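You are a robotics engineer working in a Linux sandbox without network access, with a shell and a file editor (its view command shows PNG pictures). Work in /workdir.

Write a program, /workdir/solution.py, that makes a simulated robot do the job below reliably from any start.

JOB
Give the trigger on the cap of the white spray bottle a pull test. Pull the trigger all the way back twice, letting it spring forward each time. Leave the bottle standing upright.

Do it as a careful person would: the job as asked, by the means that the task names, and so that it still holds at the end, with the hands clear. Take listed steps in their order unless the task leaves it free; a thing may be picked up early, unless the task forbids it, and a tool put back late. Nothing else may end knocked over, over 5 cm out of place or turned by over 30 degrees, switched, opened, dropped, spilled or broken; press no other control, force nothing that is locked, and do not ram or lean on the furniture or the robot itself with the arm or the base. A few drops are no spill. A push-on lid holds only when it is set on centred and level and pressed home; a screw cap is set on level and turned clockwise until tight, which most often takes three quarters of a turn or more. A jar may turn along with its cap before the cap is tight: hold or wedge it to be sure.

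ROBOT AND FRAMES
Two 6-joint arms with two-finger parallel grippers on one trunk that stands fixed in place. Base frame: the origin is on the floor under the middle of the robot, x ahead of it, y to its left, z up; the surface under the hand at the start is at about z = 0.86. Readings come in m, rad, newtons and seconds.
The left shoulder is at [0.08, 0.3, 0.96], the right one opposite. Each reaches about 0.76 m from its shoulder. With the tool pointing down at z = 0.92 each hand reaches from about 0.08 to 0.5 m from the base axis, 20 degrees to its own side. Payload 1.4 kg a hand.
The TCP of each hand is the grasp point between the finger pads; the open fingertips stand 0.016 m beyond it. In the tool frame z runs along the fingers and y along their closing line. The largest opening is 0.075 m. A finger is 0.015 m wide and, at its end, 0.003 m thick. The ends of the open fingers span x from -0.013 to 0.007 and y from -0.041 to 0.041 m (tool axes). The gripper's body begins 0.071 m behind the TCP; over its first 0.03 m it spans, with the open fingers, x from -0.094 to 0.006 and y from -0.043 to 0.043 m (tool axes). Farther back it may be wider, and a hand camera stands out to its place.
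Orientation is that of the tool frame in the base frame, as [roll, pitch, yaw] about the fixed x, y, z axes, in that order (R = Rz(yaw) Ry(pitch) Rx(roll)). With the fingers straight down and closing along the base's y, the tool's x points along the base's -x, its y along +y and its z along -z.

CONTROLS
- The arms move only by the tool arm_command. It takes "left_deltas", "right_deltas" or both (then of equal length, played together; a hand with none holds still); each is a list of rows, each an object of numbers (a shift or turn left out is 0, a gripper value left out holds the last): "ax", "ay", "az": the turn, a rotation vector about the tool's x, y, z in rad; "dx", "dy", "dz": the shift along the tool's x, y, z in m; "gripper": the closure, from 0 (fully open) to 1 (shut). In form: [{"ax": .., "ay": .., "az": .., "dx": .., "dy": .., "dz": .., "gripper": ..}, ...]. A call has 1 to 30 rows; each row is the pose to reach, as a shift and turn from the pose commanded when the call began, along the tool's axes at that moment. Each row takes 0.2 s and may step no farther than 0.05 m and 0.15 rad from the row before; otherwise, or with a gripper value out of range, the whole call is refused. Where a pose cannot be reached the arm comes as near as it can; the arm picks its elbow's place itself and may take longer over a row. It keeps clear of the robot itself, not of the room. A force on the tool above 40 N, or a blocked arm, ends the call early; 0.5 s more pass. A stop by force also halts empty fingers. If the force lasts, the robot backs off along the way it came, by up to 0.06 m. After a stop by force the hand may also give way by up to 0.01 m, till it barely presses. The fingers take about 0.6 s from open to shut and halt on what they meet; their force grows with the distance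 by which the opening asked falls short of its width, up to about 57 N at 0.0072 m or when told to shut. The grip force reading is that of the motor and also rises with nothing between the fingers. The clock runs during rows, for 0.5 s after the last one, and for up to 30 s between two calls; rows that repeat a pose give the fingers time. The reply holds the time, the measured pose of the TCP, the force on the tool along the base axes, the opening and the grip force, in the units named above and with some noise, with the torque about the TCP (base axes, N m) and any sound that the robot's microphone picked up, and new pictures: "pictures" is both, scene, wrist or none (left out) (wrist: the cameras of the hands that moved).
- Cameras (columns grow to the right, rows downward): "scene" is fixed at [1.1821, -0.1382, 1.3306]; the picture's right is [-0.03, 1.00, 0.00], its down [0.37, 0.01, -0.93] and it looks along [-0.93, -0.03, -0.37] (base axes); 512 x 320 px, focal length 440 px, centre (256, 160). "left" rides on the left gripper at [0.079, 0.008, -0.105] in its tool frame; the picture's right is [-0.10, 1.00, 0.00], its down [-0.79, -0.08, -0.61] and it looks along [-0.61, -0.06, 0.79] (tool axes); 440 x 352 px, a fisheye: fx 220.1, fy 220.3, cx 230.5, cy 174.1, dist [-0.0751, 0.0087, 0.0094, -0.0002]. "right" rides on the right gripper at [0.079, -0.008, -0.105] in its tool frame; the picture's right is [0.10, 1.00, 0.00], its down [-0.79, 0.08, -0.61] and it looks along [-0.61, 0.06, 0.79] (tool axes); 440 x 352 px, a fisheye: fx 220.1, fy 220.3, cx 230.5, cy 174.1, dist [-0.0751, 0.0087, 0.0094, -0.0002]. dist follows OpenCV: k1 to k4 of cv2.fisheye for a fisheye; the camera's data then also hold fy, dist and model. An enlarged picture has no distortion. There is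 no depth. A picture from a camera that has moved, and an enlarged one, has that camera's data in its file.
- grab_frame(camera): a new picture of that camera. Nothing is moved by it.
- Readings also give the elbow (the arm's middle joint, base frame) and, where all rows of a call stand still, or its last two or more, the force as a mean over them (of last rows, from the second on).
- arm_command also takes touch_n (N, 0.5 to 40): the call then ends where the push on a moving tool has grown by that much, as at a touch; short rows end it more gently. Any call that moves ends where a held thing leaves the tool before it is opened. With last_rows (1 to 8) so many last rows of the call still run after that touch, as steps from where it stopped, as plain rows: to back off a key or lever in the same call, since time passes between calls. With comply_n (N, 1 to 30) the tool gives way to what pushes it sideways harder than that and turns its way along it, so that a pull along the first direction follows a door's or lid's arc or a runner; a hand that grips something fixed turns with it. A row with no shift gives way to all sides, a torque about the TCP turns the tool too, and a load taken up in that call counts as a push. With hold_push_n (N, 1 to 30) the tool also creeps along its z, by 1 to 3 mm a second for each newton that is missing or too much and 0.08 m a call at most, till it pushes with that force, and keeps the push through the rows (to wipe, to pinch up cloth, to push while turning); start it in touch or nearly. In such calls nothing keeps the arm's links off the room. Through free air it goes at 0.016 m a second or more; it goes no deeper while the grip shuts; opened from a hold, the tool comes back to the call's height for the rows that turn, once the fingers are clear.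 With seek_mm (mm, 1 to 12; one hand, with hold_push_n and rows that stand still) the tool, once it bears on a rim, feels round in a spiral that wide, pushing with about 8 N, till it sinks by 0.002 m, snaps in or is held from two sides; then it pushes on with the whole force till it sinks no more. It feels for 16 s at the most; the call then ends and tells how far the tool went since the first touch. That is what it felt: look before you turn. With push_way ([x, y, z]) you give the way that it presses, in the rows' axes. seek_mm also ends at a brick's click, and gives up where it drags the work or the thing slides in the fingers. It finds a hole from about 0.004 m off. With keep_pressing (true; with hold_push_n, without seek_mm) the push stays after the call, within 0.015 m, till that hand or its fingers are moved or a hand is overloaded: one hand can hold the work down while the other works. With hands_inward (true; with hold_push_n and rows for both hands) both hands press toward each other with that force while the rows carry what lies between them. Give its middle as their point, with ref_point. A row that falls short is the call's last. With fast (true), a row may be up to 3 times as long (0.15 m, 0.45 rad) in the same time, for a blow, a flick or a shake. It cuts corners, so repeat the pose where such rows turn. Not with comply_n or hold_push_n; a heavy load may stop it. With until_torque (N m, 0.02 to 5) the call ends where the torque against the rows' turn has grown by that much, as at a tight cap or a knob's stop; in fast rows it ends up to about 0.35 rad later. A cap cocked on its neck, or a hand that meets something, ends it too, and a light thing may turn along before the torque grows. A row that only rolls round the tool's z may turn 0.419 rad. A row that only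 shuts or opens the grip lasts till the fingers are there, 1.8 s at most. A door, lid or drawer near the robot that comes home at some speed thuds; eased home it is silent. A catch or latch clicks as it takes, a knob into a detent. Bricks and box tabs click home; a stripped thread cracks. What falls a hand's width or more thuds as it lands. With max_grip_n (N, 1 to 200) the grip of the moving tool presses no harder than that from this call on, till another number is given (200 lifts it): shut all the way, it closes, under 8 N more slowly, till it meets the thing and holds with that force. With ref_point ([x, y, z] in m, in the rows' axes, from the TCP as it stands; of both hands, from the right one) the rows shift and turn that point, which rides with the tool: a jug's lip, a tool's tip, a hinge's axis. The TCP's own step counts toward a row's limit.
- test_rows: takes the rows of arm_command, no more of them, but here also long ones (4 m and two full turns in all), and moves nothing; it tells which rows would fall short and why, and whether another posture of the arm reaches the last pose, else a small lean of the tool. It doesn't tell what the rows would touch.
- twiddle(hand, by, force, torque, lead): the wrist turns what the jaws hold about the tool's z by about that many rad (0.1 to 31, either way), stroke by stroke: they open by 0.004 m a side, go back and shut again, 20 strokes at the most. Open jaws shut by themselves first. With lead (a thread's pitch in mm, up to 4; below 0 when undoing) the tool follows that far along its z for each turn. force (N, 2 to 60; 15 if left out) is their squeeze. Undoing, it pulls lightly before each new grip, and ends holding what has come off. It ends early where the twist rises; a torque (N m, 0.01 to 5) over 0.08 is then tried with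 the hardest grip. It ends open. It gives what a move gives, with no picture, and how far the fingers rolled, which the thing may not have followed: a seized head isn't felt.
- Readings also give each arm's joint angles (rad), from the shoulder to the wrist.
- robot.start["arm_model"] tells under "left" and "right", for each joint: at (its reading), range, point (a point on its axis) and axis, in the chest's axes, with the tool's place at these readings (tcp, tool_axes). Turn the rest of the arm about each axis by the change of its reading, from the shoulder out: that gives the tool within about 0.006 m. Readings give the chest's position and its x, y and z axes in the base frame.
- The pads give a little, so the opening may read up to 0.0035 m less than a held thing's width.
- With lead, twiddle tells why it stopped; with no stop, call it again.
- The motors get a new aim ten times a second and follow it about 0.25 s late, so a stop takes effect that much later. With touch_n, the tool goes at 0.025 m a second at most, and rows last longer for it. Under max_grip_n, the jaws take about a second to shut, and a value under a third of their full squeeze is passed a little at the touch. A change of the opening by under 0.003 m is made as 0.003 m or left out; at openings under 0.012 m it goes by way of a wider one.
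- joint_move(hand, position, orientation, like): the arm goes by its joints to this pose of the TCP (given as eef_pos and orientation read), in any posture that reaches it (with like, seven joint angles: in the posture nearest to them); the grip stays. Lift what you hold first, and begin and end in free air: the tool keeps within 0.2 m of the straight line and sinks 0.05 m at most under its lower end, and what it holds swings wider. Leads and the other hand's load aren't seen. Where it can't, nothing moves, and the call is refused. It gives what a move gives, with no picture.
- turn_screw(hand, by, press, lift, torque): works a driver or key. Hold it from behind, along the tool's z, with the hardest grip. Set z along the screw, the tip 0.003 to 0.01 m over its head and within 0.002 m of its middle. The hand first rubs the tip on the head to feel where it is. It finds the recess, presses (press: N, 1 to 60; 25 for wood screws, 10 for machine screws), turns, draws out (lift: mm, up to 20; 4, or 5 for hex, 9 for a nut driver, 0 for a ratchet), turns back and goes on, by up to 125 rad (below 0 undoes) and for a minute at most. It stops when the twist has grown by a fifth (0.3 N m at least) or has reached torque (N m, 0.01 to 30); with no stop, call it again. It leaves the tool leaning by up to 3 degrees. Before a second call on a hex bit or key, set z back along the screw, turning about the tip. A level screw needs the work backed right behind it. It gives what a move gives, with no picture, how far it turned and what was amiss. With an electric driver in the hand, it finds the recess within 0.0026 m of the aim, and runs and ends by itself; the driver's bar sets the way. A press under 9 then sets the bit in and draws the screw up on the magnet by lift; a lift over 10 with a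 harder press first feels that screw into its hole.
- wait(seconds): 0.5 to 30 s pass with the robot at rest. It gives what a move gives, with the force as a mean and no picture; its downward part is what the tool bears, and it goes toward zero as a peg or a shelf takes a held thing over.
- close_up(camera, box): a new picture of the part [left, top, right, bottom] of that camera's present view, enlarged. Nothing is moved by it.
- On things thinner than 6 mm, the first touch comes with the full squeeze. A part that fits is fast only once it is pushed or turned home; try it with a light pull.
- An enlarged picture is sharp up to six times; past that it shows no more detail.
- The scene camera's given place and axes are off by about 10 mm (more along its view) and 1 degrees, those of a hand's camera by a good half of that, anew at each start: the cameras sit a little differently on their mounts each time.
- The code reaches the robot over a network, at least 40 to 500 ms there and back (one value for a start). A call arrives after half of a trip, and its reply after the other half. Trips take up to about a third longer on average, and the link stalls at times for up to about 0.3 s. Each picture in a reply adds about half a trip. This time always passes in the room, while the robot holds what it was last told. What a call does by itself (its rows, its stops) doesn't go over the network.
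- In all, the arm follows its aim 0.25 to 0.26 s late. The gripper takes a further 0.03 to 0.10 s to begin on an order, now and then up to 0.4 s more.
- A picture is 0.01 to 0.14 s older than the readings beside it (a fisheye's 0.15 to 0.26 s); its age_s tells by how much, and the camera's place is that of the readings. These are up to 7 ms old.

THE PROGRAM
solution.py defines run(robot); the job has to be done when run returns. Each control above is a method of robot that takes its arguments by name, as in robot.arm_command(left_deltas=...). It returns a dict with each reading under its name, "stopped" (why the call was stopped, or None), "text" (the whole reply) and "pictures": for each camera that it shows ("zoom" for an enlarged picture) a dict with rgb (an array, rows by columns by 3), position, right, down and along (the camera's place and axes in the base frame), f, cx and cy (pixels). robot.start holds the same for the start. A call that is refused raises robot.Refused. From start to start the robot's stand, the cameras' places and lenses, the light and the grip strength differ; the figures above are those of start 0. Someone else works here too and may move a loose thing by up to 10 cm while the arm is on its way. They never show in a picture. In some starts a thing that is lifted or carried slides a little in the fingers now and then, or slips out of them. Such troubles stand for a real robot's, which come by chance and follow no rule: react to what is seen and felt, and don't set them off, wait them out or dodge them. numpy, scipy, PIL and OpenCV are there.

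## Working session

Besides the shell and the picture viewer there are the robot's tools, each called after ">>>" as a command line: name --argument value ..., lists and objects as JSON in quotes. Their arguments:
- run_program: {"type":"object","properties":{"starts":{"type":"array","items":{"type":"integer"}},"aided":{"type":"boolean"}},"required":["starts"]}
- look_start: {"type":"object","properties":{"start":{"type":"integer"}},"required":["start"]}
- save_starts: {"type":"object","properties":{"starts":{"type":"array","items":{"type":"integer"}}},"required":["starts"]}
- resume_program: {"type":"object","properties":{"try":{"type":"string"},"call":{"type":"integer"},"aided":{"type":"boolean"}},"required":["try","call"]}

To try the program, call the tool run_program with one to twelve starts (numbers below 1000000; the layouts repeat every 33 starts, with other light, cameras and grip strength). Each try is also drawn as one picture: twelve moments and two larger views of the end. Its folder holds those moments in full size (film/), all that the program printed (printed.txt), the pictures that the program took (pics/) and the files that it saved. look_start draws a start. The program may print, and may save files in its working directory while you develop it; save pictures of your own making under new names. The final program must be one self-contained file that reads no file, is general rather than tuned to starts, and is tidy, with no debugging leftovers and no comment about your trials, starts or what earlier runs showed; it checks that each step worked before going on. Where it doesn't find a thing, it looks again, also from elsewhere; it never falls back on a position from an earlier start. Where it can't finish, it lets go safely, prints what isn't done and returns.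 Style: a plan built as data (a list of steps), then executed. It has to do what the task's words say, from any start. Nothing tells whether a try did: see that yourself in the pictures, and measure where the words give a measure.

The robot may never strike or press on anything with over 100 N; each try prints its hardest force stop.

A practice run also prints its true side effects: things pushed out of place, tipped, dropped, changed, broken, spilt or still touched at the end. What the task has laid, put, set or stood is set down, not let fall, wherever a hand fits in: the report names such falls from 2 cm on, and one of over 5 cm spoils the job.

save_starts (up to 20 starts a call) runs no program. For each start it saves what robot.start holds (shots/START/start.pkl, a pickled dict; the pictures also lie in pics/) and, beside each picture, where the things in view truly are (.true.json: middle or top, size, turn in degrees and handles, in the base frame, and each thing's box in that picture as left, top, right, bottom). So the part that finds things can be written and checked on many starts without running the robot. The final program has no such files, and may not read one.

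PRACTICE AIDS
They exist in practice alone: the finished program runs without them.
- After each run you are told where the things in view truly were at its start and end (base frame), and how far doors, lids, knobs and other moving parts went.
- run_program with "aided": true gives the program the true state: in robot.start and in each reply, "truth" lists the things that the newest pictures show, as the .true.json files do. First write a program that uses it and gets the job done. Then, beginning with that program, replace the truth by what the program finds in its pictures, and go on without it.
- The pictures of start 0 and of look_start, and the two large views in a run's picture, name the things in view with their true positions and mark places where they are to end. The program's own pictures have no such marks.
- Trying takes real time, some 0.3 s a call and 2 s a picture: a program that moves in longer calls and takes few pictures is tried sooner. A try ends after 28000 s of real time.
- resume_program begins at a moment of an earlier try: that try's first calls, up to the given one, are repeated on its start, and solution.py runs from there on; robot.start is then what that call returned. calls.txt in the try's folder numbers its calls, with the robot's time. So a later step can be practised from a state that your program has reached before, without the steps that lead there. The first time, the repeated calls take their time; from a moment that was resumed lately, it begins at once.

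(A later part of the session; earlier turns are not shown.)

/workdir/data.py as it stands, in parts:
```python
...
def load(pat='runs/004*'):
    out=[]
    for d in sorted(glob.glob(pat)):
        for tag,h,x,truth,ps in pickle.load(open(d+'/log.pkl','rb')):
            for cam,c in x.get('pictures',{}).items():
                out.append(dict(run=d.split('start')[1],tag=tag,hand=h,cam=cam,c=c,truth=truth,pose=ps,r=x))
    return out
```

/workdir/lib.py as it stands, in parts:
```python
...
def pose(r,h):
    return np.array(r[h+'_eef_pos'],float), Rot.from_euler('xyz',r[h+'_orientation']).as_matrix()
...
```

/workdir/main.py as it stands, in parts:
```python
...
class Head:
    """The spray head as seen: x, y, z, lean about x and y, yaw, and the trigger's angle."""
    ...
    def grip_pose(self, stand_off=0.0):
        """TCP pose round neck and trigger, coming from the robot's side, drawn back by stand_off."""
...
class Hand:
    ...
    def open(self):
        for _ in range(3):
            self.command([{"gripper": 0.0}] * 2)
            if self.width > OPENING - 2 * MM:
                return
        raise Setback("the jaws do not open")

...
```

View /workdir/runs/009_start3/film.png

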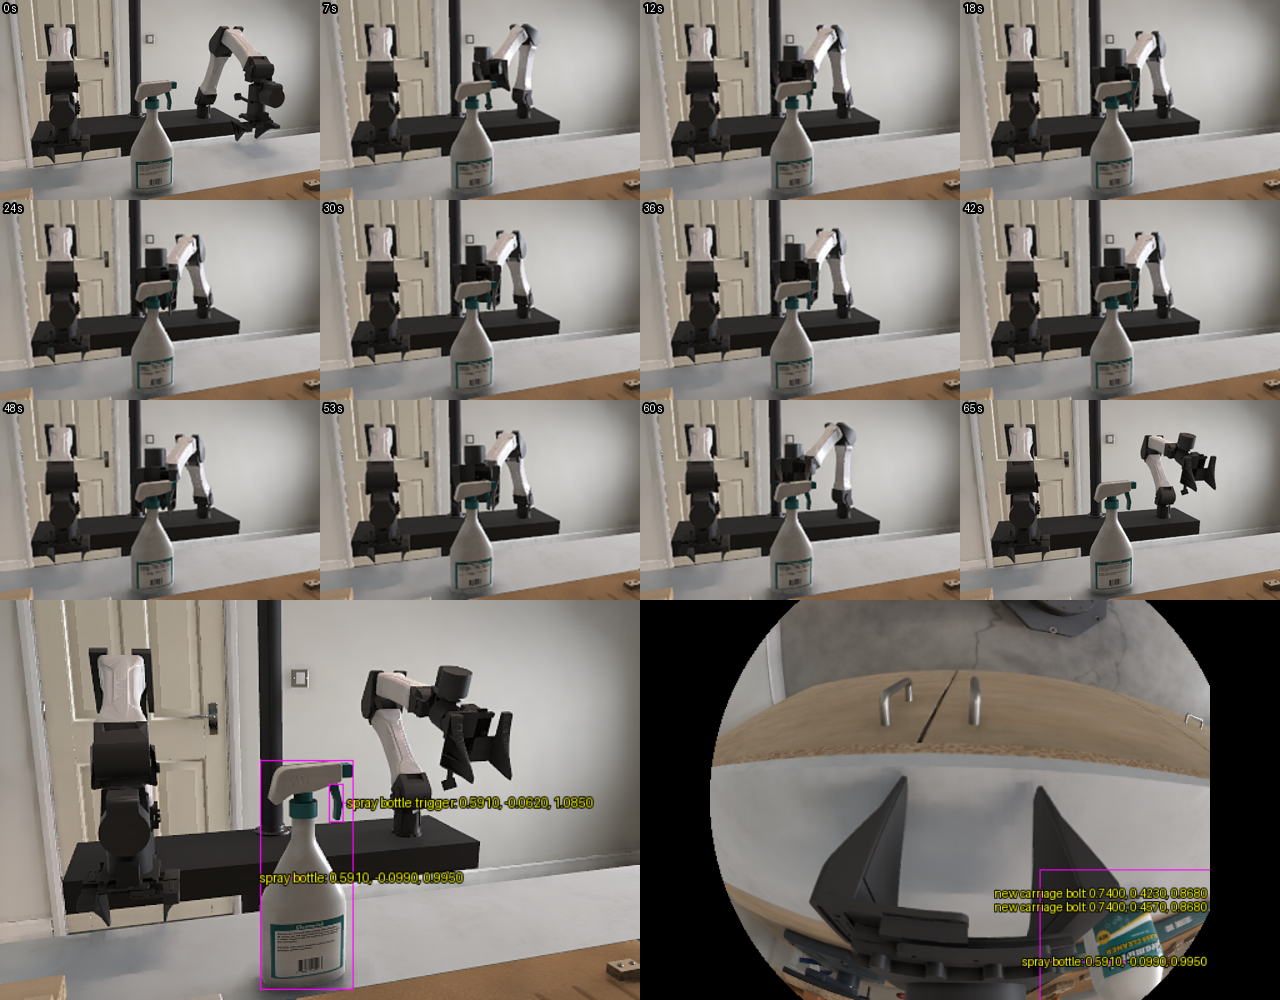

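>>> run_program --starts '[5,9,10,11,13,16,20,21,22,25]'

```text
start 5: the program ran to its end; ended at 61 s after 53 calls; force stops 0; side effects: none; picture: runs/010_start5/film.png
truly, at the start (base frame, m): spray bottle trigger middle [0.59, -0.011, 1.085], turned to -0.0 degrees (shut 0.0, open 20.0); spray bottle middle [0.59, -0.047, 0.995], turned -90.0 degrees; new carriage bolt middle [0.74, 0.473, 0.868], turned -90.0 degrees; new carriage bolt middle [0.74, 0.507, 0.868], turned -90.0 degrees; top supply drawer middle [0.602, 0.601, 0.713], slid to 0.0 (shut 0.0, open 0.36); start button middle [0.787, -0.195, 0.926], slid to -0.0 (shut 0.0, open 0.003); new carriage bolt middle [0.74, 0.541, 0.868], turned -90.0 degrees; new carriage bolt middle [0.74, 0.575, 0.868], turned -90.0 degrees
truly, at the end (base frame, m): spray bottle trigger middle [0.59, -0.011, 1.085], turned to -0.0 degrees (shut 0.0, open 20.0); spray bottle middle [0.591, -0.047, 0.995], turned -89.0 degrees; stop button middle [0.787, -0.255, 0.935], slid to 0.0 (shut 0.0, open 0.005); new carriage bolt middle [0.74, 0.473, 0.868], turned -90.0 degrees
truly, parts that move: spray bottle trigger turns from 0 (shut) to 20 (open) degrees: -0 at the start, -0 to 20 on the way, -0 at the end; top supply drawer slides from 0 (shut) to 360 (open) mm: 0 at the start, 0 to 0 on the way, 0 at the end; start button slides from 0 (shut) to 3 (open) mm: -0 at the start, -0 to -0 on the way, -0 at the end; stop button slides from 0 (shut) to 5 (open) mm: 0 at the start, 0 to 0 on the way, 0 at the end; second hold-down clamp turns from 0 (shut) to 90 (open) degrees: 0 at the start, 0 to 0 on the way, 0 at the end; program dial turns from 0 (shut) to 90 (open) degrees: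 0 at the start, 0 to 0 on the way, 0 at the end; first clamp stud slides from 0 (shut) to 3 (open) mm: 0 at the start, 0 to 0 on the way, 0 at the end

start 9: the program ran to its end; ended at 61 s after 53 calls; force stops 0; side effects: none; picture: runs/010_start9/film.png
truly, at the start (base frame, m): spray bottle trigger middle [0.59, -0.061, 1.085], turned to -0.0 degrees (shut 0.0, open 20.0); spray bottle middle [0.59, -0.097, 0.995], turned -90.0 degrees; new carriage bolt middle [0.74, 0.423, 0.868], turned -90.0 degrees; top supply drawer middle [0.602, 0.551, 0.713], slid to 0.0 (shut 0.0, open 0.36); new carriage bolt middle [0.74, 0.457, 0.868], turned -90.0 degrees; new carriage bolt middle [0.74, 0.491, 0.868], turned -90.0 degrees; start button middle [0.787, -0.245, 0.926], slid to -0.0 (shut 0.0, open 0.003); new carriage bolt middle [0.74, 0.525, 0.868], turned -90.0 degrees
truly, at the end (base frame, m): spray bottle trigger middle [0.59, -0.061, 1.085], turned to -0.0 degrees (shut 0.0, open 20.0); spray bottle middle [0.59, -0.097, 0.995], turned -89.0 degrees; stop button middle [0.787, -0.305, 0.935], slid to 0.0 (shut 0.0, open 0.005); new carriage bolt middle [0.74, 0.423, 0.868], turned -90.0 degrees
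truly, parts that move: spray bottle trigger turns from 0 (shut) to 20 (open) degrees: -0 at the start, -0 to 20 on the way, -0 at the end; top supply drawer slides from 0 (shut) to 360 (open) mm: 0 at the start, 0 to 0 on the way, 0 at the end; start button slides from 0 (shut) to 3 (open) mm: -0 at the start, -0 to -0 on the way, -0 at the end; stop button slides from 0 (shut) to 5 (open) mm: 0 at the start, 0 to 0 on the way, 0 at the end; second hold-down clamp turns from 0 (shut) to 90 (open) degrees: 0 at the start, 0 to 0 on the way, 0 at the end; program dial turns from 0 (shut) to 90 (open) degrees: 0 at the start, 0 to 0 on the way, 0 at the end; first clamp stud slides from 0 (shut) to 3 (open) mm: 0 at the start, 0 to 0 on the way, 0 at the end

start 10: the program ran to its end; ended at 82 s after 71 calls; force stops 0; side effects: none; picture: runs/010_start10/film.png
truly, at the start (base frame, m): spray bottle trigger middle [0.54, -0.011, 1.085], turned to -0.0 degrees (shut 0.0, open 20.0); spray bottle middle [0.54, -0.047, 0.995], turned -90.0 degrees; new carriage bolt middle [0.69, 0.473, 0.868], turned -90.0 degrees; new carriage bolt middle [0.69, 0.507, 0.868], turned -90.0 degrees; start button middle [0.737, -0.195, 0.926], slid to -0.0 (shut 0.0, open 0.003); new carriage bolt middle [0.69, 0.541, 0.868], turned -90.0 degrees; top supply drawer middle [0.552, 0.601, 0.713], slid to 0.0 (shut 0.0, open 0.36); new carriage bolt middle [0.69, 0.575, 0.868], turned -90.0 degrees; program dial middle [0.8, -0.249, 0.932], turned to 0.0 degrees (shut 0.0, open 90.0); router power switch middle [0.8, -0.195, 0.932], turned to 0.0 degrees (shut 0.0, open 90.0); oil tin middle [0.82, 0.445, 0.89], turned -90.0 degrees
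truly, at the end (base frame, m): spray bottle trigger middle [0.545, -0.01, 1.085], turned to -0.0 degrees (shut 0.0, open 20.0); spray bottle middle [0.543, -0.047, 0.995], turned -94.0 degrees; stop button middle [0.737, -0.255, 0.935], slid to 0.0 (shut 0.0, open 0.005); program dial middle [0.8, -0.249, 0.932], turned to 0.0 degrees (shut 0.0, open 90.0); new carriage bolt middle [0.69, 0.473, 0.868], turned -90.0 degrees; new carriage bolt middle [0.69, 0.507, 0.868], turned -90.0 degrees
truly, parts that move: spray bottle trigger turns from 0 (shut) to 20 (open) degrees: -0 at the start, -0 to 20 on the way, -0 at the end; start button slides from 0 (shut) to 3 (open) mm: -0 at the start, -0 to -0 on the way, -0 at the end; top supply drawer slides from 0 (shut) to 360 (open) mm: 0 at the start, 0 to 0 on the way, 0 at the end; program dial turns from 0 (shut) to 90 (open) degrees: 0 at the start, 0 to 0 on the way, 0 at the end; router power switch turns from 0 (shut) to 90 (open) degrees: 0 at the start, 0 to 0 on the way, 0 at the end; stop button slides from 0 (shut) to 5 (open) mm: 0 at the start, 0 to 0 on the way, 0 at the end; second hold-down clamp turns from 0 (shut) to 90 (open) degrees: 0 at the start, 0 to 0 on the way, 0 at the end; first clamp stud slides from 0 (shut) to 3 (open) mm: 0 at the start, 0 to 0 on the way, 0 at the end

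start 11: the program ran to its end; ended at 69 s after 53 calls; force stops 0; side effects: none; picture: runs/010_start11/film.png
truly, at the start (base frame, m): spray bottle trigger middle [0.59, -0.011, 1.085], turned to -0.0 degrees (shut 0.0, open 20.0); spray bottle middle [0.59, -0.047, 0.995], turned -90.0 degrees; new carriage bolt middle [0.74, 0.473, 0.868], turned -90.0 degrees; stop button middle [0.787, -0.255, 0.935], slid to 0.0 (shut 0.0, open 0.005); new carriage bolt middle [0.74, 0.507, 0.868], turned -90.0 degrees; top supply drawer middle [0.602, 0.601, 0.713], slid to 0.0 (shut 0.0, open 0.36); start button middle [0.787, -0.195, 0.926], slid to -0.0 (shut 0.0, open 0.003); new carriage bolt middle [0.74, 0.541, 0.868], turned -90.0 degrees; new carriage bolt middle [0.74, 0.575, 0.868], turned -90.0 degrees
truly, at the end (base frame, m): spray bottle trigger middle [0.59, -0.01, 1.085], turned to -0.0 degrees (shut 0.0, open 20.0); spray bottle middle [0.591, -0.047, 0.995], turned -88.0 degrees; stop button middle [0.787, -0.255, 0.935], slid to 0.0 (shut 0.0, open 0.005); start button middle [0.787, -0.195, 0.926], slid to -0.0 (shut 0.0, open 0.003); new carriage bolt middle [0.74, 0.473, 0.868], turned -90.0 degrees
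truly, parts that move: spray bottle trigger turns from 0 (shut) to 20 (open) degrees: -0 at the start, -0 to 20 on the way, -0 at the end; stop button slides from 0 (shut) to 5 (open) mm: 0 at the start, 0 to 0 on the way, 0 at the end; top supply drawer slides from 0 (shut) to 360 (open) mm: 0 at the start, 0 to 0 on the way, 0 at the end; start button slides from 0 (shut) to 3 (open) mm: -0 at the start, -0 to -0 on the way, -0 at the end; second hold-down clamp turns from 0 (shut) to 90 (open) degrees: 0 at the start, 0 to 0 on the way, 0 at the end; router power switch turns from 0 (shut) to 90 (open) degrees: 0 at the start, 0 to 0 on the way, 0 at the end; program dial turns from 0 (shut) to 90 (open) degrees: 0 at the start, 0 to 0 on the way, 0 at the end; first clamp stud slides from 0 (shut) to 3 (open) mm: 0 at the start, 0 to 0 on the way, 0 at the end

start 13: the program ran to its end; ended at 59 s after 51 calls; force stops 0; side effects: none; picture: runs/010_start13/film.png
truly, at the start (base frame, m): spray bottle trigger middle [0.59, -0.011, 1.085], turned to -0.0 degrees (shut 0.0, open 20.0); spray bottle middle [0.59, -0.047, 0.995], turned -90.0 degrees; new carriage bolt middle [0.74, 0.473, 0.868], turned -90.0 degrees; new carriage bolt middle [0.74, 0.507, 0.868], turned -90.0 degrees; top supply drawer middle [0.602, 0.601, 0.713], slid to 0.0 (shut 0.0, open 0.36); start button middle [0.787, -0.195, 0.926], slid to -0.0 (shut 0.0, open 0.003); new carriage bolt middle [0.74, 0.541, 0.868], turned -90.0 degrees; new carriage bolt middle [0.74, 0.575, 0.868], turned -90.0 degrees
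truly, at the end (base frame, m): spray bottle trigger middle [0.589, -0.011, 1.085], turned to -0.0 degrees (shut 0.0, open 20.0); spray bottle middle [0.59, -0.048, 0.995], turned -88.0 degrees; stop button middle [0.787, -0.255, 0.935], slid to 0.0 (shut 0.0, open 0.005)
truly, parts that move: spray bottle trigger turns from 0 (shut) to 20 (open) degrees: -0 at the start, -0 to 20 on the way, -0 at the end; top supply drawer slides from 0 (shut) to 360 (open) mm: 0 at the start, 0 to 0 on the way, 0 at the end; start button slides from 0 (shut) to 3 (open) mm: -0 at the start, -0 to -0 on the way, -0 at the end; stop button slides from 0 (shut) to 5 (open) mm: 0 at the start, 0 to 0 on the way, 0 at the end; second hold-down clamp turns from 0 (shut) to 90 (open) degrees: 0 at the start, 0 to 0 on the way, 0 at the end; program dial turns from 0 (shut) to 90 (open) degrees: 0 at the start, 0 to 0 on the way, 0 at the end; first clamp stud slides from 0 (shut) to 3 (open) mm: 0 at the start, 0 to 0 on the way, 0 at the end; first hold-down clamp turns from 0 (shut) to 90 (open) degrees: 0 at the start, 0 to 0 on the way, 0 at the end

start 16: the program ran to its end; ended at 77 s after 58 calls; force stops 0; side effects: none; picture: runs/010_start16/film.png
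truly, at the start (base frame, m): spray bottle trigger middle [0.54, -0.011, 1.085], turned to -0.0 degrees (shut 0.0, open 20.0); spray bottle middle [0.54, -0.047, 0.995], turned -90.0 degrees; new carriage bolt middle [0.69, 0.473, 0.868], turned -90.0 degrees; stop button middle [0.737, -0.255, 0.935], slid to 0.0 (shut 0.0, open 0.005); new carriage bolt middle [0.69, 0.507, 0.868], turned -90.0 degrees; start button middle [0.737, -0.195, 0.926], slid to -0.0 (shut 0.0, open 0.003); new carriage bolt middle [0.69, 0.541, 0.868], turned -90.0 degrees; top supply drawer middle [0.552, 0.601, 0.713], slid to 0.0 (shut 0.0, open 0.36); new carriage bolt middle [0.69, 0.575, 0.868], turned -90.0 degrees; program dial middle [0.8, -0.249, 0.932], turned to 0.0 degrees (shut 0.0, open 90.0); router power switch middle [0.8, -0.195, 0.932], turned to 0.0 degrees (shut 0.0, open 90.0); first hold-down clamp middle [0.832, 0.295, 0.948], turned to 0.0 degrees (shut 0.0, open 90.0); oil tin middle [0.82, 0.445, 0.89], turned -90.0 degrees
truly, at the end (base frame, m): spray bottle trigger middle [0.542, -0.009, 1.085], turned to -0.0 degrees (shut 0.0, open 20.0); spray bottle middle [0.542, -0.046, 0.995], turned -90.0 degrees; stop button middle [0.737, -0.255, 0.935], slid to 0.0 (shut 0.0, open 0.005); start button middle [0.737, -0.195, 0.926], slid to -0.0 (shut 0.0, open 0.003); new carriage bolt middle [0.69, 0.473, 0.868], turned -90.0 degrees; program dial middle [0.8, -0.249, 0.932], turned to 0.0 degrees (shut 0.0, open 90.0); router power switch middle [0.8, -0.195, 0.932], turned to 0.0 degrees (shut 0.0, open 90.0); new carriage bolt middle [0.69, 0.507, 0.868], turned -90.0 degrees; new carriage bolt middle [0.69, 0.541, 0.868], turned -90.0 degrees
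truly, parts that move: spray bottle trigger turns from 0 (shut) to 20 (open) degrees: -0 at the start, -0 to 20 on the way, -0 at the end; stop button slides from 0 (shut) to 5 (open) mm: 0 at the start, 0 to 0 on the way, 0 at the end; start button slides from 0 (shut) to 3 (open) mm: -0 at the start, -0 to -0 on the way, -0 at the end; top supply drawer slides from 0 (shut) to 360 (open) mm: 0 at the start, 0 to 0 on the way, 0 at the end; program dial turns from 0 (shut) to 90 (open) degrees: 0 at the start, 0 to 0 on the way, 0 at the end; router power switch turns from 0 (shut) to 90 (open) degrees: 0 at the start, 0 to 0 on the way, 0 at the end; first hold-down clamp turns from 0 (shut) to 90 (open) degrees: 0 at the start, 0 to 0 on the way, 0 at the end; second hold-down clamp turns from 0 (shut) to 90 (open) degrees: 0 at the start, 0 to 0 on the way, 0 at the end

start 20: the program ran to its end; ended at 68 s after 53 calls; force stops 0; side effects: none; picture: runs/010_start20/film.png
truly, at the start (base frame, m): spray bottle trigger middle [0.59, -0.011, 1.085], turned to -0.0 degrees (shut 0.0, open 20.0); spray bottle middle [0.59, -0.047, 0.995], turned -90.0 degrees; new carriage bolt middle [0.74, 0.473, 0.868], turned -90.0 degrees; new carriage bolt middle [0.74, 0.507, 0.868], turned -90.0 degrees; top supply drawer middle [0.602, 0.601, 0.713], slid to 0.0 (shut 0.0, open 0.36); new carriage bolt middle [0.74, 0.541, 0.868], turned -90.0 degrees; new carriage bolt middle [0.74, 0.575, 0.868], turned -90.0 degrees
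truly, at the end (base frame, m): spray bottle trigger middle [0.594, -0.01, 1.085], turned to -0.0 degrees (shut 0.0, open 20.0); spray bottle middle [0.592, -0.047, 0.995], turned -93.0 degrees; stop button middle [0.787, -0.255, 0.935], slid to 0.0 (shut 0.0, open 0.005)
truly, parts that move: spray bottle trigger turns from 0 (shut) to 20 (open) degrees: -0 at the start, -0 to 20 on the way, -0 at the end; top supply drawer slides from 0 (shut) to 360 (open) mm: 0 at the start, 0 to 0 on the way, 0 at the end; stop button slides from 0 (shut) to 5 (open) mm: 0 at the start, 0 to 0 on the way, 0 at the end; second hold-down clamp turns from 0 (shut) to 90 (open) degrees: 0 at the start, 0 to 0 on the way, 0 at the end; program dial turns from 0 (shut) to 90 (open) degrees: 0 at the start, 0 to 0 on the way, 0 at the end; first clamp stud slides from 0 (shut) to 3 (open) mm: 0 at the start, 0 to 0 on the way, 0 at the end; first hold-down clamp turns from 0 (shut) to 90 (open) degrees: 0 at the start, 0 to 0 on the way, 0 at the end

start 21: the program ran to its end; ended at 71 s after 53 calls; force stops 0; side effects: none; picture: runs/010_start21/film.png
truly, at the start (base frame, m): spray bottle trigger middle [0.64, -0.061, 1.085], turned to -0.0 degrees (shut 0.0, open 20.0); spray bottle middle [0.64, -0.097, 0.995], turned -90.0 degrees; top supply drawer middle [0.652, 0.551, 0.713], slid to 0.0 (shut 0.0, open 0.36); new carriage bolt middle [0.79, 0.423, 0.868], turned -90.0 degrees; new carriage bolt middle [0.79, 0.457, 0.868], turned -90.0 degrees; new carriage bolt middle [0.79, 0.491, 0.868], turned -90.0 degrees
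truly, at the end (base frame, m): spray bottle trigger middle [0.645, -0.06, 1.085], turned to -0.0 degrees (shut 0.0, open 20.0); spray bottle middle [0.643, -0.097, 0.995], turned -93.0 degrees; stop button middle [0.837, -0.305, 0.935], slid to 0.0 (shut 0.0, open 0.005)
truly, parts that move: spray bottle trigger turns from 0 (shut) to 20 (open) degrees: -0 at the start, -0 to 20 on the way, -0 at the end; top supply drawer slides from 0 (shut) to 360 (open) mm: 0 at the start, 0 to 0 on the way, 0 at the end; stop button slides from 0 (shut) to 5 (open) mm: 0 at the start, 0 to 0 on the way, 0 at the end; second hold-down clamp turns from 0 (shut) to 90 (open) degrees: 0 at the start, 0 to 0 on the way, 0 at the end; program dial turns from 0 (shut) to 90 (open) degrees: 0 at the start, 0 to 0 on the way, 0 at the end; first clamp stud slides from 0 (shut) to 3 (open) mm: 0 at the start, 0 to 0 on the way, 0 at the end; first hold-down clamp turns from 0 (shut) to 90 (open) degrees: 0 at the start, 0 to 0 on the way, 0 at the end

start 22: the program ran to its end; ended at 71 s after 53 calls; force stops 0; side effects: none; picture: runs/010_start22/film.png
truly, at the start (base frame, m): spray bottle trigger middle [0.59, -0.011, 1.085], turned to -0.0 degrees (shut 0.0, open 20.0); spray bottle middle [0.59, -0.047, 0.995], turned -90.0 degrees; new carriage bolt middle [0.74, 0.473, 0.868], turned -90.0 degrees; new carriage bolt middle [0.74, 0.507, 0.868], turned -90.0 degrees; top supply drawer middle [0.602, 0.601, 0.713], slid to 0.0 (shut 0.0, open 0.36); start button middle [0.787, -0.195, 0.926], slid to -0.0 (shut 0.0, open 0.003); new carriage bolt middle [0.74, 0.541, 0.868], turned -90.0 degrees; menu board middle [0.494, -0.37, 0.469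], turned -90.0 degrees; new carriage bolt middle [0.74, 0.575, 0.868], turned -90.0 degrees
truly, at the end (base frame, m): spray bottle trigger middle [0.591, -0.012, 1.085], turned to -0.0 degrees (shut 0.0, open 20.0); spray bottle middle [0.591, -0.049, 0.995], turned -90.0 degrees; stop button middle [0.787, -0.255, 0.935], slid to 0.0 (shut 0.0, open 0.005); menu board middle [0.494, -0.37, 0.469], turned -90.0 degrees
truly, parts that move: spray bottle trigger turns from 0 (shut) to 20 (open) degrees: -0 at the start, -0 to 20 on the way, -0 at the end; top supply drawer slides from 0 (shut) to 360 (open) mm: 0 at the start, 0 to 0 on the way, 0 at the end; start button slides from 0 (shut) to 3 (open) mm: -0 at the start, -0 to -0 on the way, -0 at the end; stop button slides from 0 (shut) to 5 (open) mm: 0 at the start, 0 to 0 on the way, 0 at the end; second hold-down clamp turns from 0 (shut) to 90 (open) degrees: 0 at the start, 0 to 0 on the way, 0 at the end; program dial turns from 0 (shut) to 90 (open) degrees: 0 at the start, 0 to 0 on the way, 0 at the end; first clamp stud slides from 0 (shut) to 3 (open) mm: 0 at the start, 0 to 0 on the way, 0 at the end; first hold-down clamp turns from 0 (shut) to 90 (open) degrees: 0 at the start, 0 to 0 on the way, 0 at the end

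start 25: the program ran to its end; ended at 69 s after 48 calls; force stops 0; side effects: none; picture: runs/010_start25/film.png
truly, at the start (base frame, m): spray bottle trigger middle [0.59, -0.011, 1.085], turned to -0.0 degrees (shut 0.0, open 20.0); spray bottle middle [0.59, -0.047, 0.995], turned -90.0 degrees; new carriage bolt middle [0.74, 0.473, 0.868], turned -90.0 degrees; new carriage bolt middle [0.74, 0.507, 0.868], turned -90.0 degrees; top supply drawer middle [0.602, 0.601, 0.713], slid to 0.0 (shut 0.0, open 0.36); start button middle [0.787, -0.195, 0.926], slid to -0.0 (shut 0.0, open 0.003); new carriage bolt middle [0.74, 0.541, 0.868], turned -90.0 degrees; new carriage bolt middle [0.74, 0.575, 0.868], turned -90.0 degrees
truly, at the end (base frame, m): spray bottle trigger middle [0.596, -0.011, 1.085], turned to -0.0 degrees (shut 0.0, open 20.0); spray bottle middle [0.593, -0.047, 0.995], turned -94.0 degrees; stop button middle [0.787, -0.255, 0.935], slid to 0.0 (shut 0.0, open 0.005)
truly, parts that move: spray bottle trigger turns from 0 (shut) to 20 (open) degrees: -0 at the start, -0 to 20 on the way, -0 at the end; top supply drawer slides from 0 (shut) to 360 (open) mm: 0 at the start, 0 to 0 on the way, 0 at the end; start button slides from 0 (shut) to 3 (open) mm: -0 at the start, -0 to -0 on the way, -0 at the end; stop button slides from 0 (shut) to 5 (open) mm: 0 at the start, 0 to 0 on the way, 0 at the end; second hold-down clamp turns from 0 (shut) to 90 (open) degrees: 0 at the start, 0 to 0 on the way, 0 at the end; program dial turns from 0 (shut) to 90 (open) degrees: 0 at the start, 0 to 0 on the way, 0 at the end; first clamp stud slides from 0 (shut) to 3 (open) mm: 0 at the start, 0 to 0 on the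 way, 0 at the end
```

```bash
cd /workdir && python report.py '010*'; python report.py 010_start10 010_start16 -v; cat runs/010_start10/out.txt
```

```text
010_start10 l looks 10/10 minmatch 0.93 cal 11/11 dev 1.8 err[ 0.4 -0.3 -0.1] err[ -3.5  -0.1 -17.2] err[ 1.5 -0.6  0.1] ov 0.62 n22 w[52.1,52.1,51.3,50.9] clicks 2 trig 0.2,0.1 could not straddle neck and trigger for the second pull: the hand strays from its line / done
010_start11 l looks 7/7 minmatch 0.92 cal 8/8 dev 1.6 err[-1.  -0.4  0.2] err[-0.8  0.5 -0. ] ov 0.60 n13 w[52.8,52.8,52.8,52.8] clicks 2 trig -0.3,-0.4 done
010_start13 l looks 7/7 minmatch 0.91 cal 8/8 dev 2.0 err[-0.3 -0.4  0.6] err[-1.1  0.4 -0.5] ov 0.70 n11 w[52.4,52.4,52.7,52.7] clicks 2 trig 0.4,0.4 done
010_start16 l looks 9/9 minmatch 0.91 cal 10/10 dev 1.7 err[-0.1  0.3  0.1] err[-0.3  0.7 -0.1] ov 0.78 n11 w[52.6,52.5,52.6,52.5] clicks 2 trig 0.2,0.1 done
010_start20 l looks 7/7 minmatch 0.92 cal 8/8 dev 11.1 err[ 0.  -0.3 -0.1] err[1.3 1.7 0.3] ov 0.69 n14 w[51.4,51.4,50.5,50.4] clicks 2 trig 0.2,0.4 done
010_start21 l looks 7/7 minmatch 0.90 cal 7/8 dev 1.1 err[-1.1 -1.6 -0.4] err[ 0.9  1.4 -0.8] ov 0.57 n13 w[51.6,51.5,50.4,50.4] clicks 2 trig -0.3,-0.3 done
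010_start22 l looks 7/7 minmatch 0.92 cal 8/8 dev 13.1 err[ 0.  -0.4  0.2] err[-0.2 -0.2 -0.2] ov 0.56 n13 w[52.5,52.3,52.5,52.5] clicks 2 trig -0.6,-0.2 done
010_start25 l looks 7/7 minmatch 0.94 cal 8/8 dev 2.5 err[-0.7  0.1 -0.3] err[ 0.2 -0.3 -0.3] ov 0.57 n11 w[51.4,51.2,51.2,51.2] clicks 2 trig 0.4,0.3 done
010_start5 l looks 7/7 minmatch 0.91 cal 8/8 dev 1.5 err[-0.   1.4  0.4] err[1.  0.2 0.1] ov 0.48 n13 w[52.5,52.5,52.5,52.5] clicks 2 trig -0.1,-0.1 done
010_start9 l looks 7/7 minmatch 0.91 cal 5/8 dev 1.3 err[ 0.5 -1.8  0.2] err[-1.  -0.5  1. ] ov 0.45 n13 w[52.4,52.4,52.7,52.4] clicks 2 trig -0.5,-0.3 done
010_start10 l looks 10/10 minmatch 0.93 cal 11/11 dev 1.8 err[ 0.4 -0.3 -0.1] err[ -3.5  -0.1 -17.2] err[ 1.5 -0.6  0.1] ov 0.62 n22 w[52.1,52.1,51.3,50.9] clicks 2 trig 0.2,0.1 could not straddle neck and trigger for the second pull: the hand strays from its line / done
  look 5 left [0.353 0.052 1.056] (array([ 546.9,  -55.6, 1070.3]), [-2.0, 0.8, 0.4, -0.5], 0.93)
  look 9 left [ 0.43  -0.014  1.064] (array([ 545.4,  -51.1, 1070.1]), [-1.5, 1.2, -0.5, 0.3], 0.94)
  look 13 left [ 0.491 -0.023  1.06 ] (array([ 546.2,  -49.7, 1071.1]), [-1.8, 0.4, -0.1, -0.2], 0.95)
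  look 28 left [ 0.492 -0.023  1.06 ] (array([ 545.7,  -50.9, 1072. ]), [-1.8, 0.3, -2.7, 0.2], 0.93)
  look 30 left [ 0.492 -0.023  1.06 ] (array([ 545.6,  -50.8, 1071.8]), [-1.8, 0.4, -2.6, 0.1], 0.94)
  FAIL 38 straddle neck and trigger for the second pull
  look 42 left [ 0.456 -0.015  1.053] (array([ 544.5,  -51. , 1070.4]), [-1.2, 0.9, -3.2, 0.4], 0.94)
  look 45 left [ 0.487 -0.018  1.065] (array([ 547. ,  -49.3, 1070.7]), [-1.6, 0.5, -2.5, 0.1], 0.94)
  look 48 left [ 0.495 -0.018  1.056] (array([ 547.1,  -49.2, 1071.2]), [-1.6, 0.4, -2.6, -0.0], 0.94)
  look 66 left [ 0.497 -0.021  1.06 ] (array([ 547.1,  -50.2, 1071.7]), [-1.7, 0.4, -4.0, 0.1], 0.94)
  look 70 left [0.349 0.053 1.06 ] (array([ 548.1,  -54.5, 1069.5]), [-1.6, 1.1, -3.8, -0.0], 0.94)
010_start16 l looks 9/9 minmatch 0.91 cal 10/10 dev 1.7 err[-0.1  0.3  0.1] err[-0.3  0.7 -0.1] ov 0.78 n11 w[52.6,52.5,52.6,52.5] clicks 2 trig 0.2,0.1 done
  look 5 left [0.349 0.052 1.057] (array([ 528.9,  -51.6, 1093.5]), [-4.7, -0.6, 361.4, -0.5], 0.91)
  look 9 left [ 0.411 -0.014  1.083] (array([ 527.4,  -48.7, 1090.9]), [-2.8, 0.4, 359.1, 1.4], 0.95)
  look 12 left [ 0.473 -0.022  1.076] (array([ 530.2,  -49.1, 1092.3]), [-3.9, -2.0, 360.2, 0.3], 0.94)
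  look 27 left [ 0.477 -0.023  1.078] (array([ 528.9,  -50.7, 1092.9]), [-3.9, -2.3, 361.1, 0.2], 0.93)
  look 29 left [ 0.477 -0.023  1.078] (array([ 529. ,  -50.7, 1093. ]), [-4.0, -2.3, 361.3, 0.0], 0.94)
  look 33 left [ 0.473 -0.024  1.089] (array([ 527.5,  -50.2, 1091.3]), [-3.6, -2.4, 360.2, 0.5], 0.94)
  look 37 left [ 0.474 -0.025  1.077] (array([ 529. ,  -48. , 1091.3]), [-3.8, -2.6, 360.4, 0.3], 0.95)
  look 53 left [ 0.476 -0.022  1.076] (array([ 529.8,  -49.7, 1092.8]), [-4.0, -2.5, 359.9, 0.1], 0.94)
  look 57 left [0.35  0.05  1.062] (array([ 530.9,  -50.8, 1093.4]), [-4.8, -0.7, 361.4, -0.5], 0.92)
trigger at its rear stop: jaws 52.1 mm, 34 N
trigger forward again: 0.2 degrees
could not straddle neck and trigger for the second pull: the hand strays from its line
trigger at its rear stop: jaws 50.9 mm, 34 N
trigger forward again: 0.1 degrees
done: the trigger was pulled twice and the bottle stands upright
```

```bash
cd /workdir && cat > trace.py <<'E'
import sys,pickle,numpy as np,main as M
from lib import pose
from scipy.spatial.transform import Rotation as Ro
d=sys.argv[1]; a,b=int(sys.argv[2]),int(sys.argv[3]); hand=sys.argv[4] if len(sys.argv)>4 else 'left'
log,notes=pickle.load(open(d+'/log.pkl','rb'))
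prev=None
for i,(n,k,x) in enumerate(log):
    if hand+'_eef_pos' not in x: continue
    p,R=pose(x,hand)
    if a<=i<=b and n=='arm_command':
        rows=k.get(hand+'_deltas')
        r=rows[-1] if rows else {}
        cmd=np.array([r.get(q,0) for q in('dx','dy','dz')])*1000
        got=prev[1].T@(p-prev[0])*1000
        print(i,len(rows or []),'cmd',cmd.round(1),'got',got.round(1),'rot',np.degrees([r.get(q,0) for q in('ax','ay','az')]).round(1),np.degrees(Ro.from_matrix(prev[1].T@R).as_rotvec()).round(1),'F',x[hand+'_wrist_force'],'w',x[hand+'_grip_width'],'q',x[hand+'_joint angles'],x['stopped'])
    prev=(p,R)
E
python trace.py runs/010_start10 14 60; echo; python trace.py runs/010_start16 26 46
```

```text
15 4 cmd [ 0.3  0.6 17.1] got [-0.1 -0.7 16.6] rot [0. 0. 0.] [ 0.  -0.1 -0. ] F [-3.9, 3.9, -0.1] w 0.0749 q [0.789, 0.316, 0.0, 1.925, -0.658, 2.124, 0.037] None
16 3 cmd [ 0.3  1.3 11.5] got [ 0.3  0.3 11.6] rot [0. 0. 0.] [ 0.1 -0.  -0. ] F [-4.0, 3.2, -1.3] w 0.0749 q [0.773, 0.349, 0.0, 1.88, -0.648, 2.108, 0.035] None
17 3 cmd [-0.1  1.1  9.9] got [-1.1  1.8  9.5] rot [0. 0. 0.] [-0.2  0.   0. ] F [-3.2, 2.5, -0.7] w 0.0749 q [0.757, 0.374, 0.0, 1.84, -0.634, 2.094, 0.035] None
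18 3 cmd [ 1.  -0.7 10.3] got [ 1.9 -1.2 10. ] rot [0. 0. 0.] [ 0.1 -0.  -0. ] F [-3.1, 3.7, -1.7] w 0.0749 q [0.749, 0.408, 0.0, 1.799, -0.627, 2.086, 0.035] None
19 3 cmd [-1.   0.5  9.4] got [-0.6  0.1  9.3] rot [0. 0. 0.] [ 0. -0.  0.] F [-3.8, 3.4, 0.3] w 0.0749 q [0.738, 0.436, 0.0, 1.759, -0.613, 2.073, 0.035] None
20 3 cmd [0 0 0] got [ 1.1 -1.5  0.6] rot [0. 0. 0.] [ 0.7  0.3 -1.5] F [-2.3, 2.7, -0.5] w 0.0521 q [0.733, 0.436, 0.0, 1.758, -0.607, 2.058, 0.063] None
21 3 cmd [0 0 0] got [-0.   0.   0.1] rot [0. 0. 0.] [-0.  0.  0.] F [-3.8, 2.4, 0.2] w 0.0521 q [0.733, 0.436, 0.0, 1.756, -0.606, 2.058, 0.063] None
22 2 cmd [0 0 0] got [-0.9  1.1  0.2] rot [0. 0. 0.] [-0.2 -0.1 -0.2] F [0.6, -0.7, 0.2] w 0.0749 q [0.731, 0.436, 0.0, 1.758, -0.607, 2.059, 0.066] None
23 3 cmd [ -0.6   0.5 -12.8] got [ 8.7 -0.7 -7.9] rot [0. 0. 0.] [0.2 1.2 1.7] F [4.0, -2.7, -0.2] w 0.0749 q [0.744, 0.422, 0.0, 1.792, -0.606, 2.066, 0.047] None
24 4 cmd [ -8.7   1.2 -18.1] got [-10.6   1.8 -18.3] rot [0. 0. 0.] [ 0.  -0.4 -0.2] F [3.8, -2.5, 0.2] w 0.0749 q [0.759, 0.349, 0.0, 1.855, -0.604, 2.084, 0.047] None
25 3 cmd [  2.3  -0.9 -14.8] got [  5.2  -2.1 -14.6] rot [0. 0. 0.] [0.  0.6 0.4] F [3.4, -2.9, 0.0] w 0.0749 q [0.782, 0.312, 0.0, 1.915, -0.613, 2.105, 0.049] None
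26 3 cmd [ -2.4   1.  -15.2] got [ -2.9   0.7 -16. ] rot [0. 0. 0.] [-0.1 -0.  -0. ] F [3.2, -2.4, 0.7] w 0.0749 q [0.801, 0.26, 0.0, 1.97, -0.616, 2.126, 0.049] None
31 4 cmd [-0.6  1.2 16.1] got [-10.    4.8  11.2] rot [0. 0. 0.] [-0.4 -1.2 -0.7] F [-3.3, 3.3, -1.3] w 0.0749 q [0.778, 0.276, 0.0, 1.93, -0.618, 2.11, 0.049] None
32 3 cmd [ 9.6 -3.5  4.7] got [14.7 -3.   4. ] rot [0. 0. 0.] [-0.   0.9  0.5] F [-3.4, 3.3, 0.6] w 0.0749 q [0.78, 0.312, 0.0, 1.927, -0.632, 2.112, 0.049] None
33 2 cmd [-5.1 -0.4  0.7] got [-5.1 -0.7  1.4] rot [0. 0. 0.] [ 0.  -0.5 -0.3] F [-2.6, 2.7, -0.7] w 0.0749 q [0.78, 0.312, 0.0, 1.915, -0.632, 2.112, 0.049] None
34 3 cmd [-0.3 -0.1 10.2] got [-4.6 -2.9  9.5] rot [0. 0. 0.] [ 0.  -0.5 -0.2] F [-3.4, 3.3, -1.1] w 0.0749 q [0.773, 0.34, 0.0, 1.866, -0.621, 2.103, 0.049] None
35 2 cmd [4.3 2.8 0.7] got [2.2 2.9 2.2] rot [0. 0. 0.] [-0.   0.2  0.1] F [-2.2, 1.3, 1.4] w 0.0749 q [0.766, 0.346, 0.0, 1.868, -0.621, 2.098, 0.047] None
36 3 cmd [ 2.  -0.4  8.5] got [6.8 0.4 5.5] rot [0. 0. 0.] [-0.1  0.5  0.3] F [-3.5, 2.7, 0.0] w 0.0749 q [0.759, 0.37, 0.0, 1.852, -0.623, 2.091, 0.047] None
37 2 cmd [-4.8 -0.8  2.9] got [-8.5 -1.   4.6] rot [0. 0. 0.] [ 0.  -0.8 -0.4] F [-5.1, 3.6, -1.1] w 0.0749 q [0.754, 0.377, 0.0, 1.822, -0.614, 2.087, 0.047] None
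38 2 cmd [ 3.7  0.2 -1.8] got [0.1 0.  0. ] rot [0. 0. 0.] [ 0. -0. -0.] F [-1.0, 0.1, 1.5] w 0.0749 q [0.754, 0.377, 0.0, 1.822, -0.614, 2.087, 0.047] None
39 2 cmd [0 0 0] got [ 0.1  0.1 -0. ] rot [0. 0. 0.] [0.1 0.  0. ] F [-1.1, 0.8, 0.8] w 0.0749 q [0.754, 0.377, 0.0, 1.822, -0.614, 2.087, 0.047] None
40 7 cmd [ -0.  -0. -80.] got [ 11.5  -0.6 -75.3] rot [0. 0. 0.] [0.4 1.3 0.7] F [2.7, -2.8, -0.5] w 0.0749 q [0.857, 0.166, 0.0, 2.121, -0.674, 2.182, 0.051] None
43 4 cmd [-7.8  2.6 36.4] got [-13.3   4.2  30. ] rot [ 2.1 -1.3  0.3] [ 1.6 -2.2  0.1] F [-2.1, 1.4, 2.8] w 0.0749 q [0.792, 0.229, 0.0, 2.033, -0.695, 2.089, 0.024] None
46 2 cmd [6.1 0.1 8.1] got [9.2 2.1 7.7] rot [-0.2  0.3 -0.1] [-0.2  0.6  0.3] F [-2.0, 2.5, -0.3] w 0.0749 q [0.782, 0.262, 0.0, 2.018, -0.702, 2.082, 0.024] None
49 4 cmd [-3.7 -1.9 15.4] got [-9.1 -5.2 16.1] rot [0. 0. 0.] [-0.1 -0.9 -0.5] F [-6.1, 5.4, -0.7] w 0.0749 q [0.773, 0.309, 0.0, 1.932, -0.681, 2.075, 0.024] None
50 3 cmd [ 5.3  3.4 -0.7] got [0.3 3.2 1.6] rot [0. 0. 0.] [-0.1 -0.   0. ] F [-0.5, -1.2, 2.3] w 0.0749 q [0.764, 0.311, 0.0, 1.932, -0.682, 2.068, 0.024] None
51 2 cmd [ 5.   0.2 -2.4] got [ 5.4  1.1 -2.2] rot [0. 0. 0.] [0.1 0.2 0.1] F [0.2, 0.0, 1.8] w 0.0749 q [0.764, 0.311, 0.0, 1.955, -0.702, 2.068, 0.024] None
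52 3 cmd [-0.4 -1.  10.8] got [6.8 0.2 8.5] rot [0. 0. 0.] [-0.2  0.3  0.3] F [-4.3, 1.9, 0.4] w 0.0749 q [0.756, 0.346, 0.0, 1.927, -0.703, 2.059, 0.024] None
53 3 cmd [-7.2 -1.1  2.3] got [-6.1 -1.   2.5] rot [0. 0. 0.] [ 0.1 -0.1 -0.1] F [-2.7, 2.4, -1.0] w 0.0749 q [0.754, 0.346, 0.0, 1.904, -0.682, 2.058, 0.024] None
54 3 cmd [-1.1 -0.1  9.8] got [-5.4 -0.9  8.5] rot [0. 0. 0.] [ 0.1 -0.5 -0.3] F [-4.2, 2.9, -0.1] w 0.0749 q [0.747, 0.365, 0.0, 1.862, -0.67, 2.051, 0.024] None
55 2 cmd [4.3 0.8 1.2] got [5.8 0.9 1.5] rot [0. 0. 0.] [-0.1  0.5  0.3] F [-3.3, 2.3, 0.2] w 0.0749 q [0.744, 0.377, 0.0, 1.861, -0.67, 2.047, 0.024] None
56 3 cmd [-1.5 -0.1  9.7] got [-2.7  1.3  9.4] rot [0. 0. 0.] [ 0.  -0.5 -0.2] F [-6.1, 4.8, -0.4] w 0.0749 q [0.73, 0.401, 0.0, 1.822, -0.665, 2.033, 0.023] None
57 3 cmd [ 1.4 -1.5  9.3] got [ 2.9 -2.1  9.4] rot [0. 0. 0.] [-0.   0.2  0.2] F [-5.0, 3.1, -0.3] w 0.0749 q [0.726, 0.438, 0.0, 1.778, -0.654, 2.03, 0.023] None
58 3 cmd [0 0 0] got [ 1.2 -2.6  0.5] rot [0. 0. 0.] [ 0.4  0.5 -1.5] F [-3.1, 2.5, -0.6] w 0.0513 q [0.724, 0.438, 0.0, 1.772, -0.641, 2.019, 0.052] None
59 3 cmd [0 0 0] got [-0.   0.5  0.4] rot [0. 0. 0.] [ 0.1 -0.  -0. ] F [-2.1, 1.5, -0.3] w 0.0509 q [0.723, 0.438, 0.0, 1.772, -0.641, 2.016, 0.052] None
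60 2 cmd [0 0 0] got [-0.7  2.   0.3] rot [0. 0. 0.] [-0.4 -0.1  1.1] F [-1.4, 2.5, -0.2] w 0.0749 q [0.723, 0.44, 0.0, 1.772, -0.641, 2.023, 0.033] None

31 2 cmd [ 0.1 -3.  -0.9] got [-11.   -2.3  -4. ] rot [-2.5 -4.  -0.5] [-2.5 -5.3 -0.9] F [0.3, 0.3, 3.8] w 0.0746 q [0.859, 0.215, 0.0, 2.023, -0.761, 2.227, 0.01] None
35 2 cmd [12.9  0.8  0.6] got [12.1 -0.1  0. ] rot [1.1 1.1 0.8] [0.8 1.  0.7] F [0.1, -0.7, 1.5] w 0.0746 q [0.853, 0.229, 0.0, 2.04, -0.771, 2.206, 0.012] None
39 4 cmd [ 1.   3.2 16.6] got [ 4.7  3.5 14.6] rot [0. 0. 0.] [0.1 0.1 0.3] F [-3.4, 3.2, 0.4] w 0.0746 q [0.824, 0.271, 0.0, 2.002, -0.77, 2.175, 0.01] None
40 2 cmd [-3.7 -0.3  2. ] got [-2.7 -0.1  2.2] rot [0. 0. 0.] [-0.1  0.   0. ] F [-2.8, 2.1, -0.5] w 0.0746 q [0.82, 0.271, 0.0, 1.988, -0.754, 2.173, 0.01] None
41 3 cmd [-1.1 -0.2 10.8] got [-1.6 -0.3  9.9] rot [0. 0. 0.] [ 0.1 -0.   0. ] F [-3.1, 1.8, -0.5] w 0.0746 q [0.808, 0.297, 0.0, 1.944, -0.738, 2.159, 0.01] None
42 3 cmd [ 0.5  0.  10.9] got [-0.3  0.7 11.2] rot [0. 0. 0.] [-0.1 -0.   0.1] F [-3.3, 2.0, -1.9] w 0.0746 q [0.791, 0.325, 0.0, 1.902, -0.723, 2.143, 0.01] None
43 3 cmd [ 0.8 -0.7  9.7] got [ 0.7 -1.6 10. ] rot [0. 0. 0.] [ 0.1 -0.   0. ] F [-3.6, 3.0, -0.4] w 0.0746 q [0.782, 0.358, 0.0, 1.857, -0.712, 2.133, 0.01] None
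44 3 cmd [0.  0.9 8.7] got [-0.3  1.6  8.6] rot [0. 0. 0.] [ 0.  -0.1  0. ] F [-4.0, 2.6, -1.0] w 0.0746 q [0.768, 0.379, 0.0, 1.824, -0.698, 2.119, 0.01] None
45 3 cmd [0 0 0] got [ 0.5 -2.9  0.6] rot [0. 0. 0.] [ 0.6  0.2 -1.4] F [-3.2, 2.0, -0.4] w 0.0526 q [0.766, 0.382, 0.0, 1.82, -0.695, 2.107, 0.037] None
46 3 cmd [0 0 0] got [0.  0.  0.1] rot [0. 0. 0.] [0. 0. 0.] F [-2.6, 2.5, 0.8] w 0.0525 q [0.766, 0.382, 0.0, 1.82, -0.695, 2.107, 0.037] None
```

```bash
cd /workdir && cat > slide.py <<'E'
import sys,glob,pickle,numpy as np,main as M
from lib import pose
for pat in sys.argv[1:]:
  for d in sorted(glob.glob('runs/'+pat)):
    log,notes=pickle.load(open(d+'/log.pkl','rb')); steps=[n for n in notes if n[0]=='step']; prev=0
    for n in steps:
        if n[2].startswith('straddle') and n[5] is not None:
            p,R=M.Head(n[5]).grip_pose()
            E=[R.T@(pose(x,n[4])[0]-p)*1000 for _,k,x in log[prev:n[1]+1] if n[4]+'_eef_pos' in x]
            print(d[9:].ljust(8),n[2].split()[-2][0],' '.join('%d(%d,%d)'%(round(-e[2]),round(e[0]),round(e[1])) for e in E))
        prev=n[1]
E
python slide.py '009*' '010*'
```

```text
start19  f 40(1,-2) 29(0,1) 20(1,0) 9(0,-1) -1(-1,0)
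start19  s 45(-18,-1) 40(-2,1) 31(5,1) 29(-3,0) 28(-1,0) 19(2,0) 9(1,-1) 0(-1,1)
start24  f 39(-1,0) 30(1,0) 19(0,0) 9(-1,0) -1(0,0)
start24  s 46(-13,0) 40(3,-1) 39(0,0) 29(-4,0) 28(1,0) 19(0,0) 9(0,0) 0(0,0)
start3   f 40(1,-1) 28(0,0) 19(-1,0) 10(1,-1) 0(0,1)
start3   s 44(-14,0) 41(3,0) 39(0,1) 29(-3,-1) 28(0,0) 20(0,0) 10(0,-1) 0(0,0)
start7   f 40(0,0) 29(-1,-1) 19(0,0) 9(0,0) 0(0,0)
start7   s 46(-9,0) 41(5,1) 39(-2,-1) 29(-3,0) 19(0,0) 9(0,0) 0(0,0)
start10  f 41(0,-1) 29(0,-1) 19(-1,1) 9(1,0) 0(0,0)
start10  s 45(-10,3) 41(5,0) 39(0,0) 30(-4,-3) 27(-2,0) 22(5,1) 17(-4,0) 17(-4,0)
start10  s 39(-5,-3) 38(-5,0) 40(0,1) 31(7,1) 29(1,0) 20(-4,-1) 19(1,0) 9(-1,1) 0(2,-1)
start11  f 40(0,-1) 28(0,0) 20(1,0) 9(0,0) 0(-1,0)
start11  s 45(-12,-2) 40(3,2) 39(0,1) 29(-3,-1) 28(-1,0) 19(1,-1) 9(1,-1) 0(-1,1)
start13  f 39(-1,1) 29(0,-1) 19(0,0) 9(0,-1) -1(0,0)
start13  s 45(-12,0) 40(2,1) 29(-1,0) 20(-1,-1) 8(0,0) 0(-1,0)
start16  f 40(-1,0) 29(0,1) 19(0,0) 9(-1,0) 0(0,0)
start16  s 42(4,0) 40(1,0) 30(-1,0) 19(-1,1) 9(0,-1) 0(0,1)
start20  f 40(-1,-2) 28(1,1) 19(-1,0) 10(0,-1) 0(0,0)
start20  s 44(-10,0) 41(3,0) 29(-4,0) 29(-3,0) 19(4,0) 18(2,0) 10(-5,-1) 9(0,0) 0(1,2)
start21  f 40(0,0) 28(1,1) 20(-1,0) 8(0,-1) 0(-1,-2)
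start21  s 45(-17,0) 40(-3,0) 40(1,0) 30(4,0) 28(-2,1) 19(0,-1) 9(0,-1) 1(1,1)
start22  f 40(1,0) 29(-1,0) 19(0,0) 9(0,0) 0(0,0)
start22  s 45(-10,0) 41(5,0) 39(-2,-1) 30(-4,0) 28(2,0) 19(-2,1) 8(1,0) 0(0,0)
start25  f 40(-2,-1) 29(0,0) 19(0,-1) 9(0,2) 0(-1,0)
start25  s 46(-11,-1) 40(3,1) 29(-2,-1) 19(1,0) 9(-1,0) 0(0,0)
start5   f 40(1,0) 29(0,-1) 19(-1,-1) 10(1,1) 0(0,1)
start5   s 46(-13,0) 40(5,1) 38(1,0) 31(-6,0) 29(1,-1) 19(-2,-1) 9(1,0) 0(1,0)
start9   f 41(0,1) 30(2,-1) 19(-1,0) 9(0,1) 0(1,-2)
start9   s 45(-11,-1) 41(5,0) 39(0,0) 30(-5,-1) 28(0,0) 19(2,0) 10(0,1) -1(-1,-1)
```

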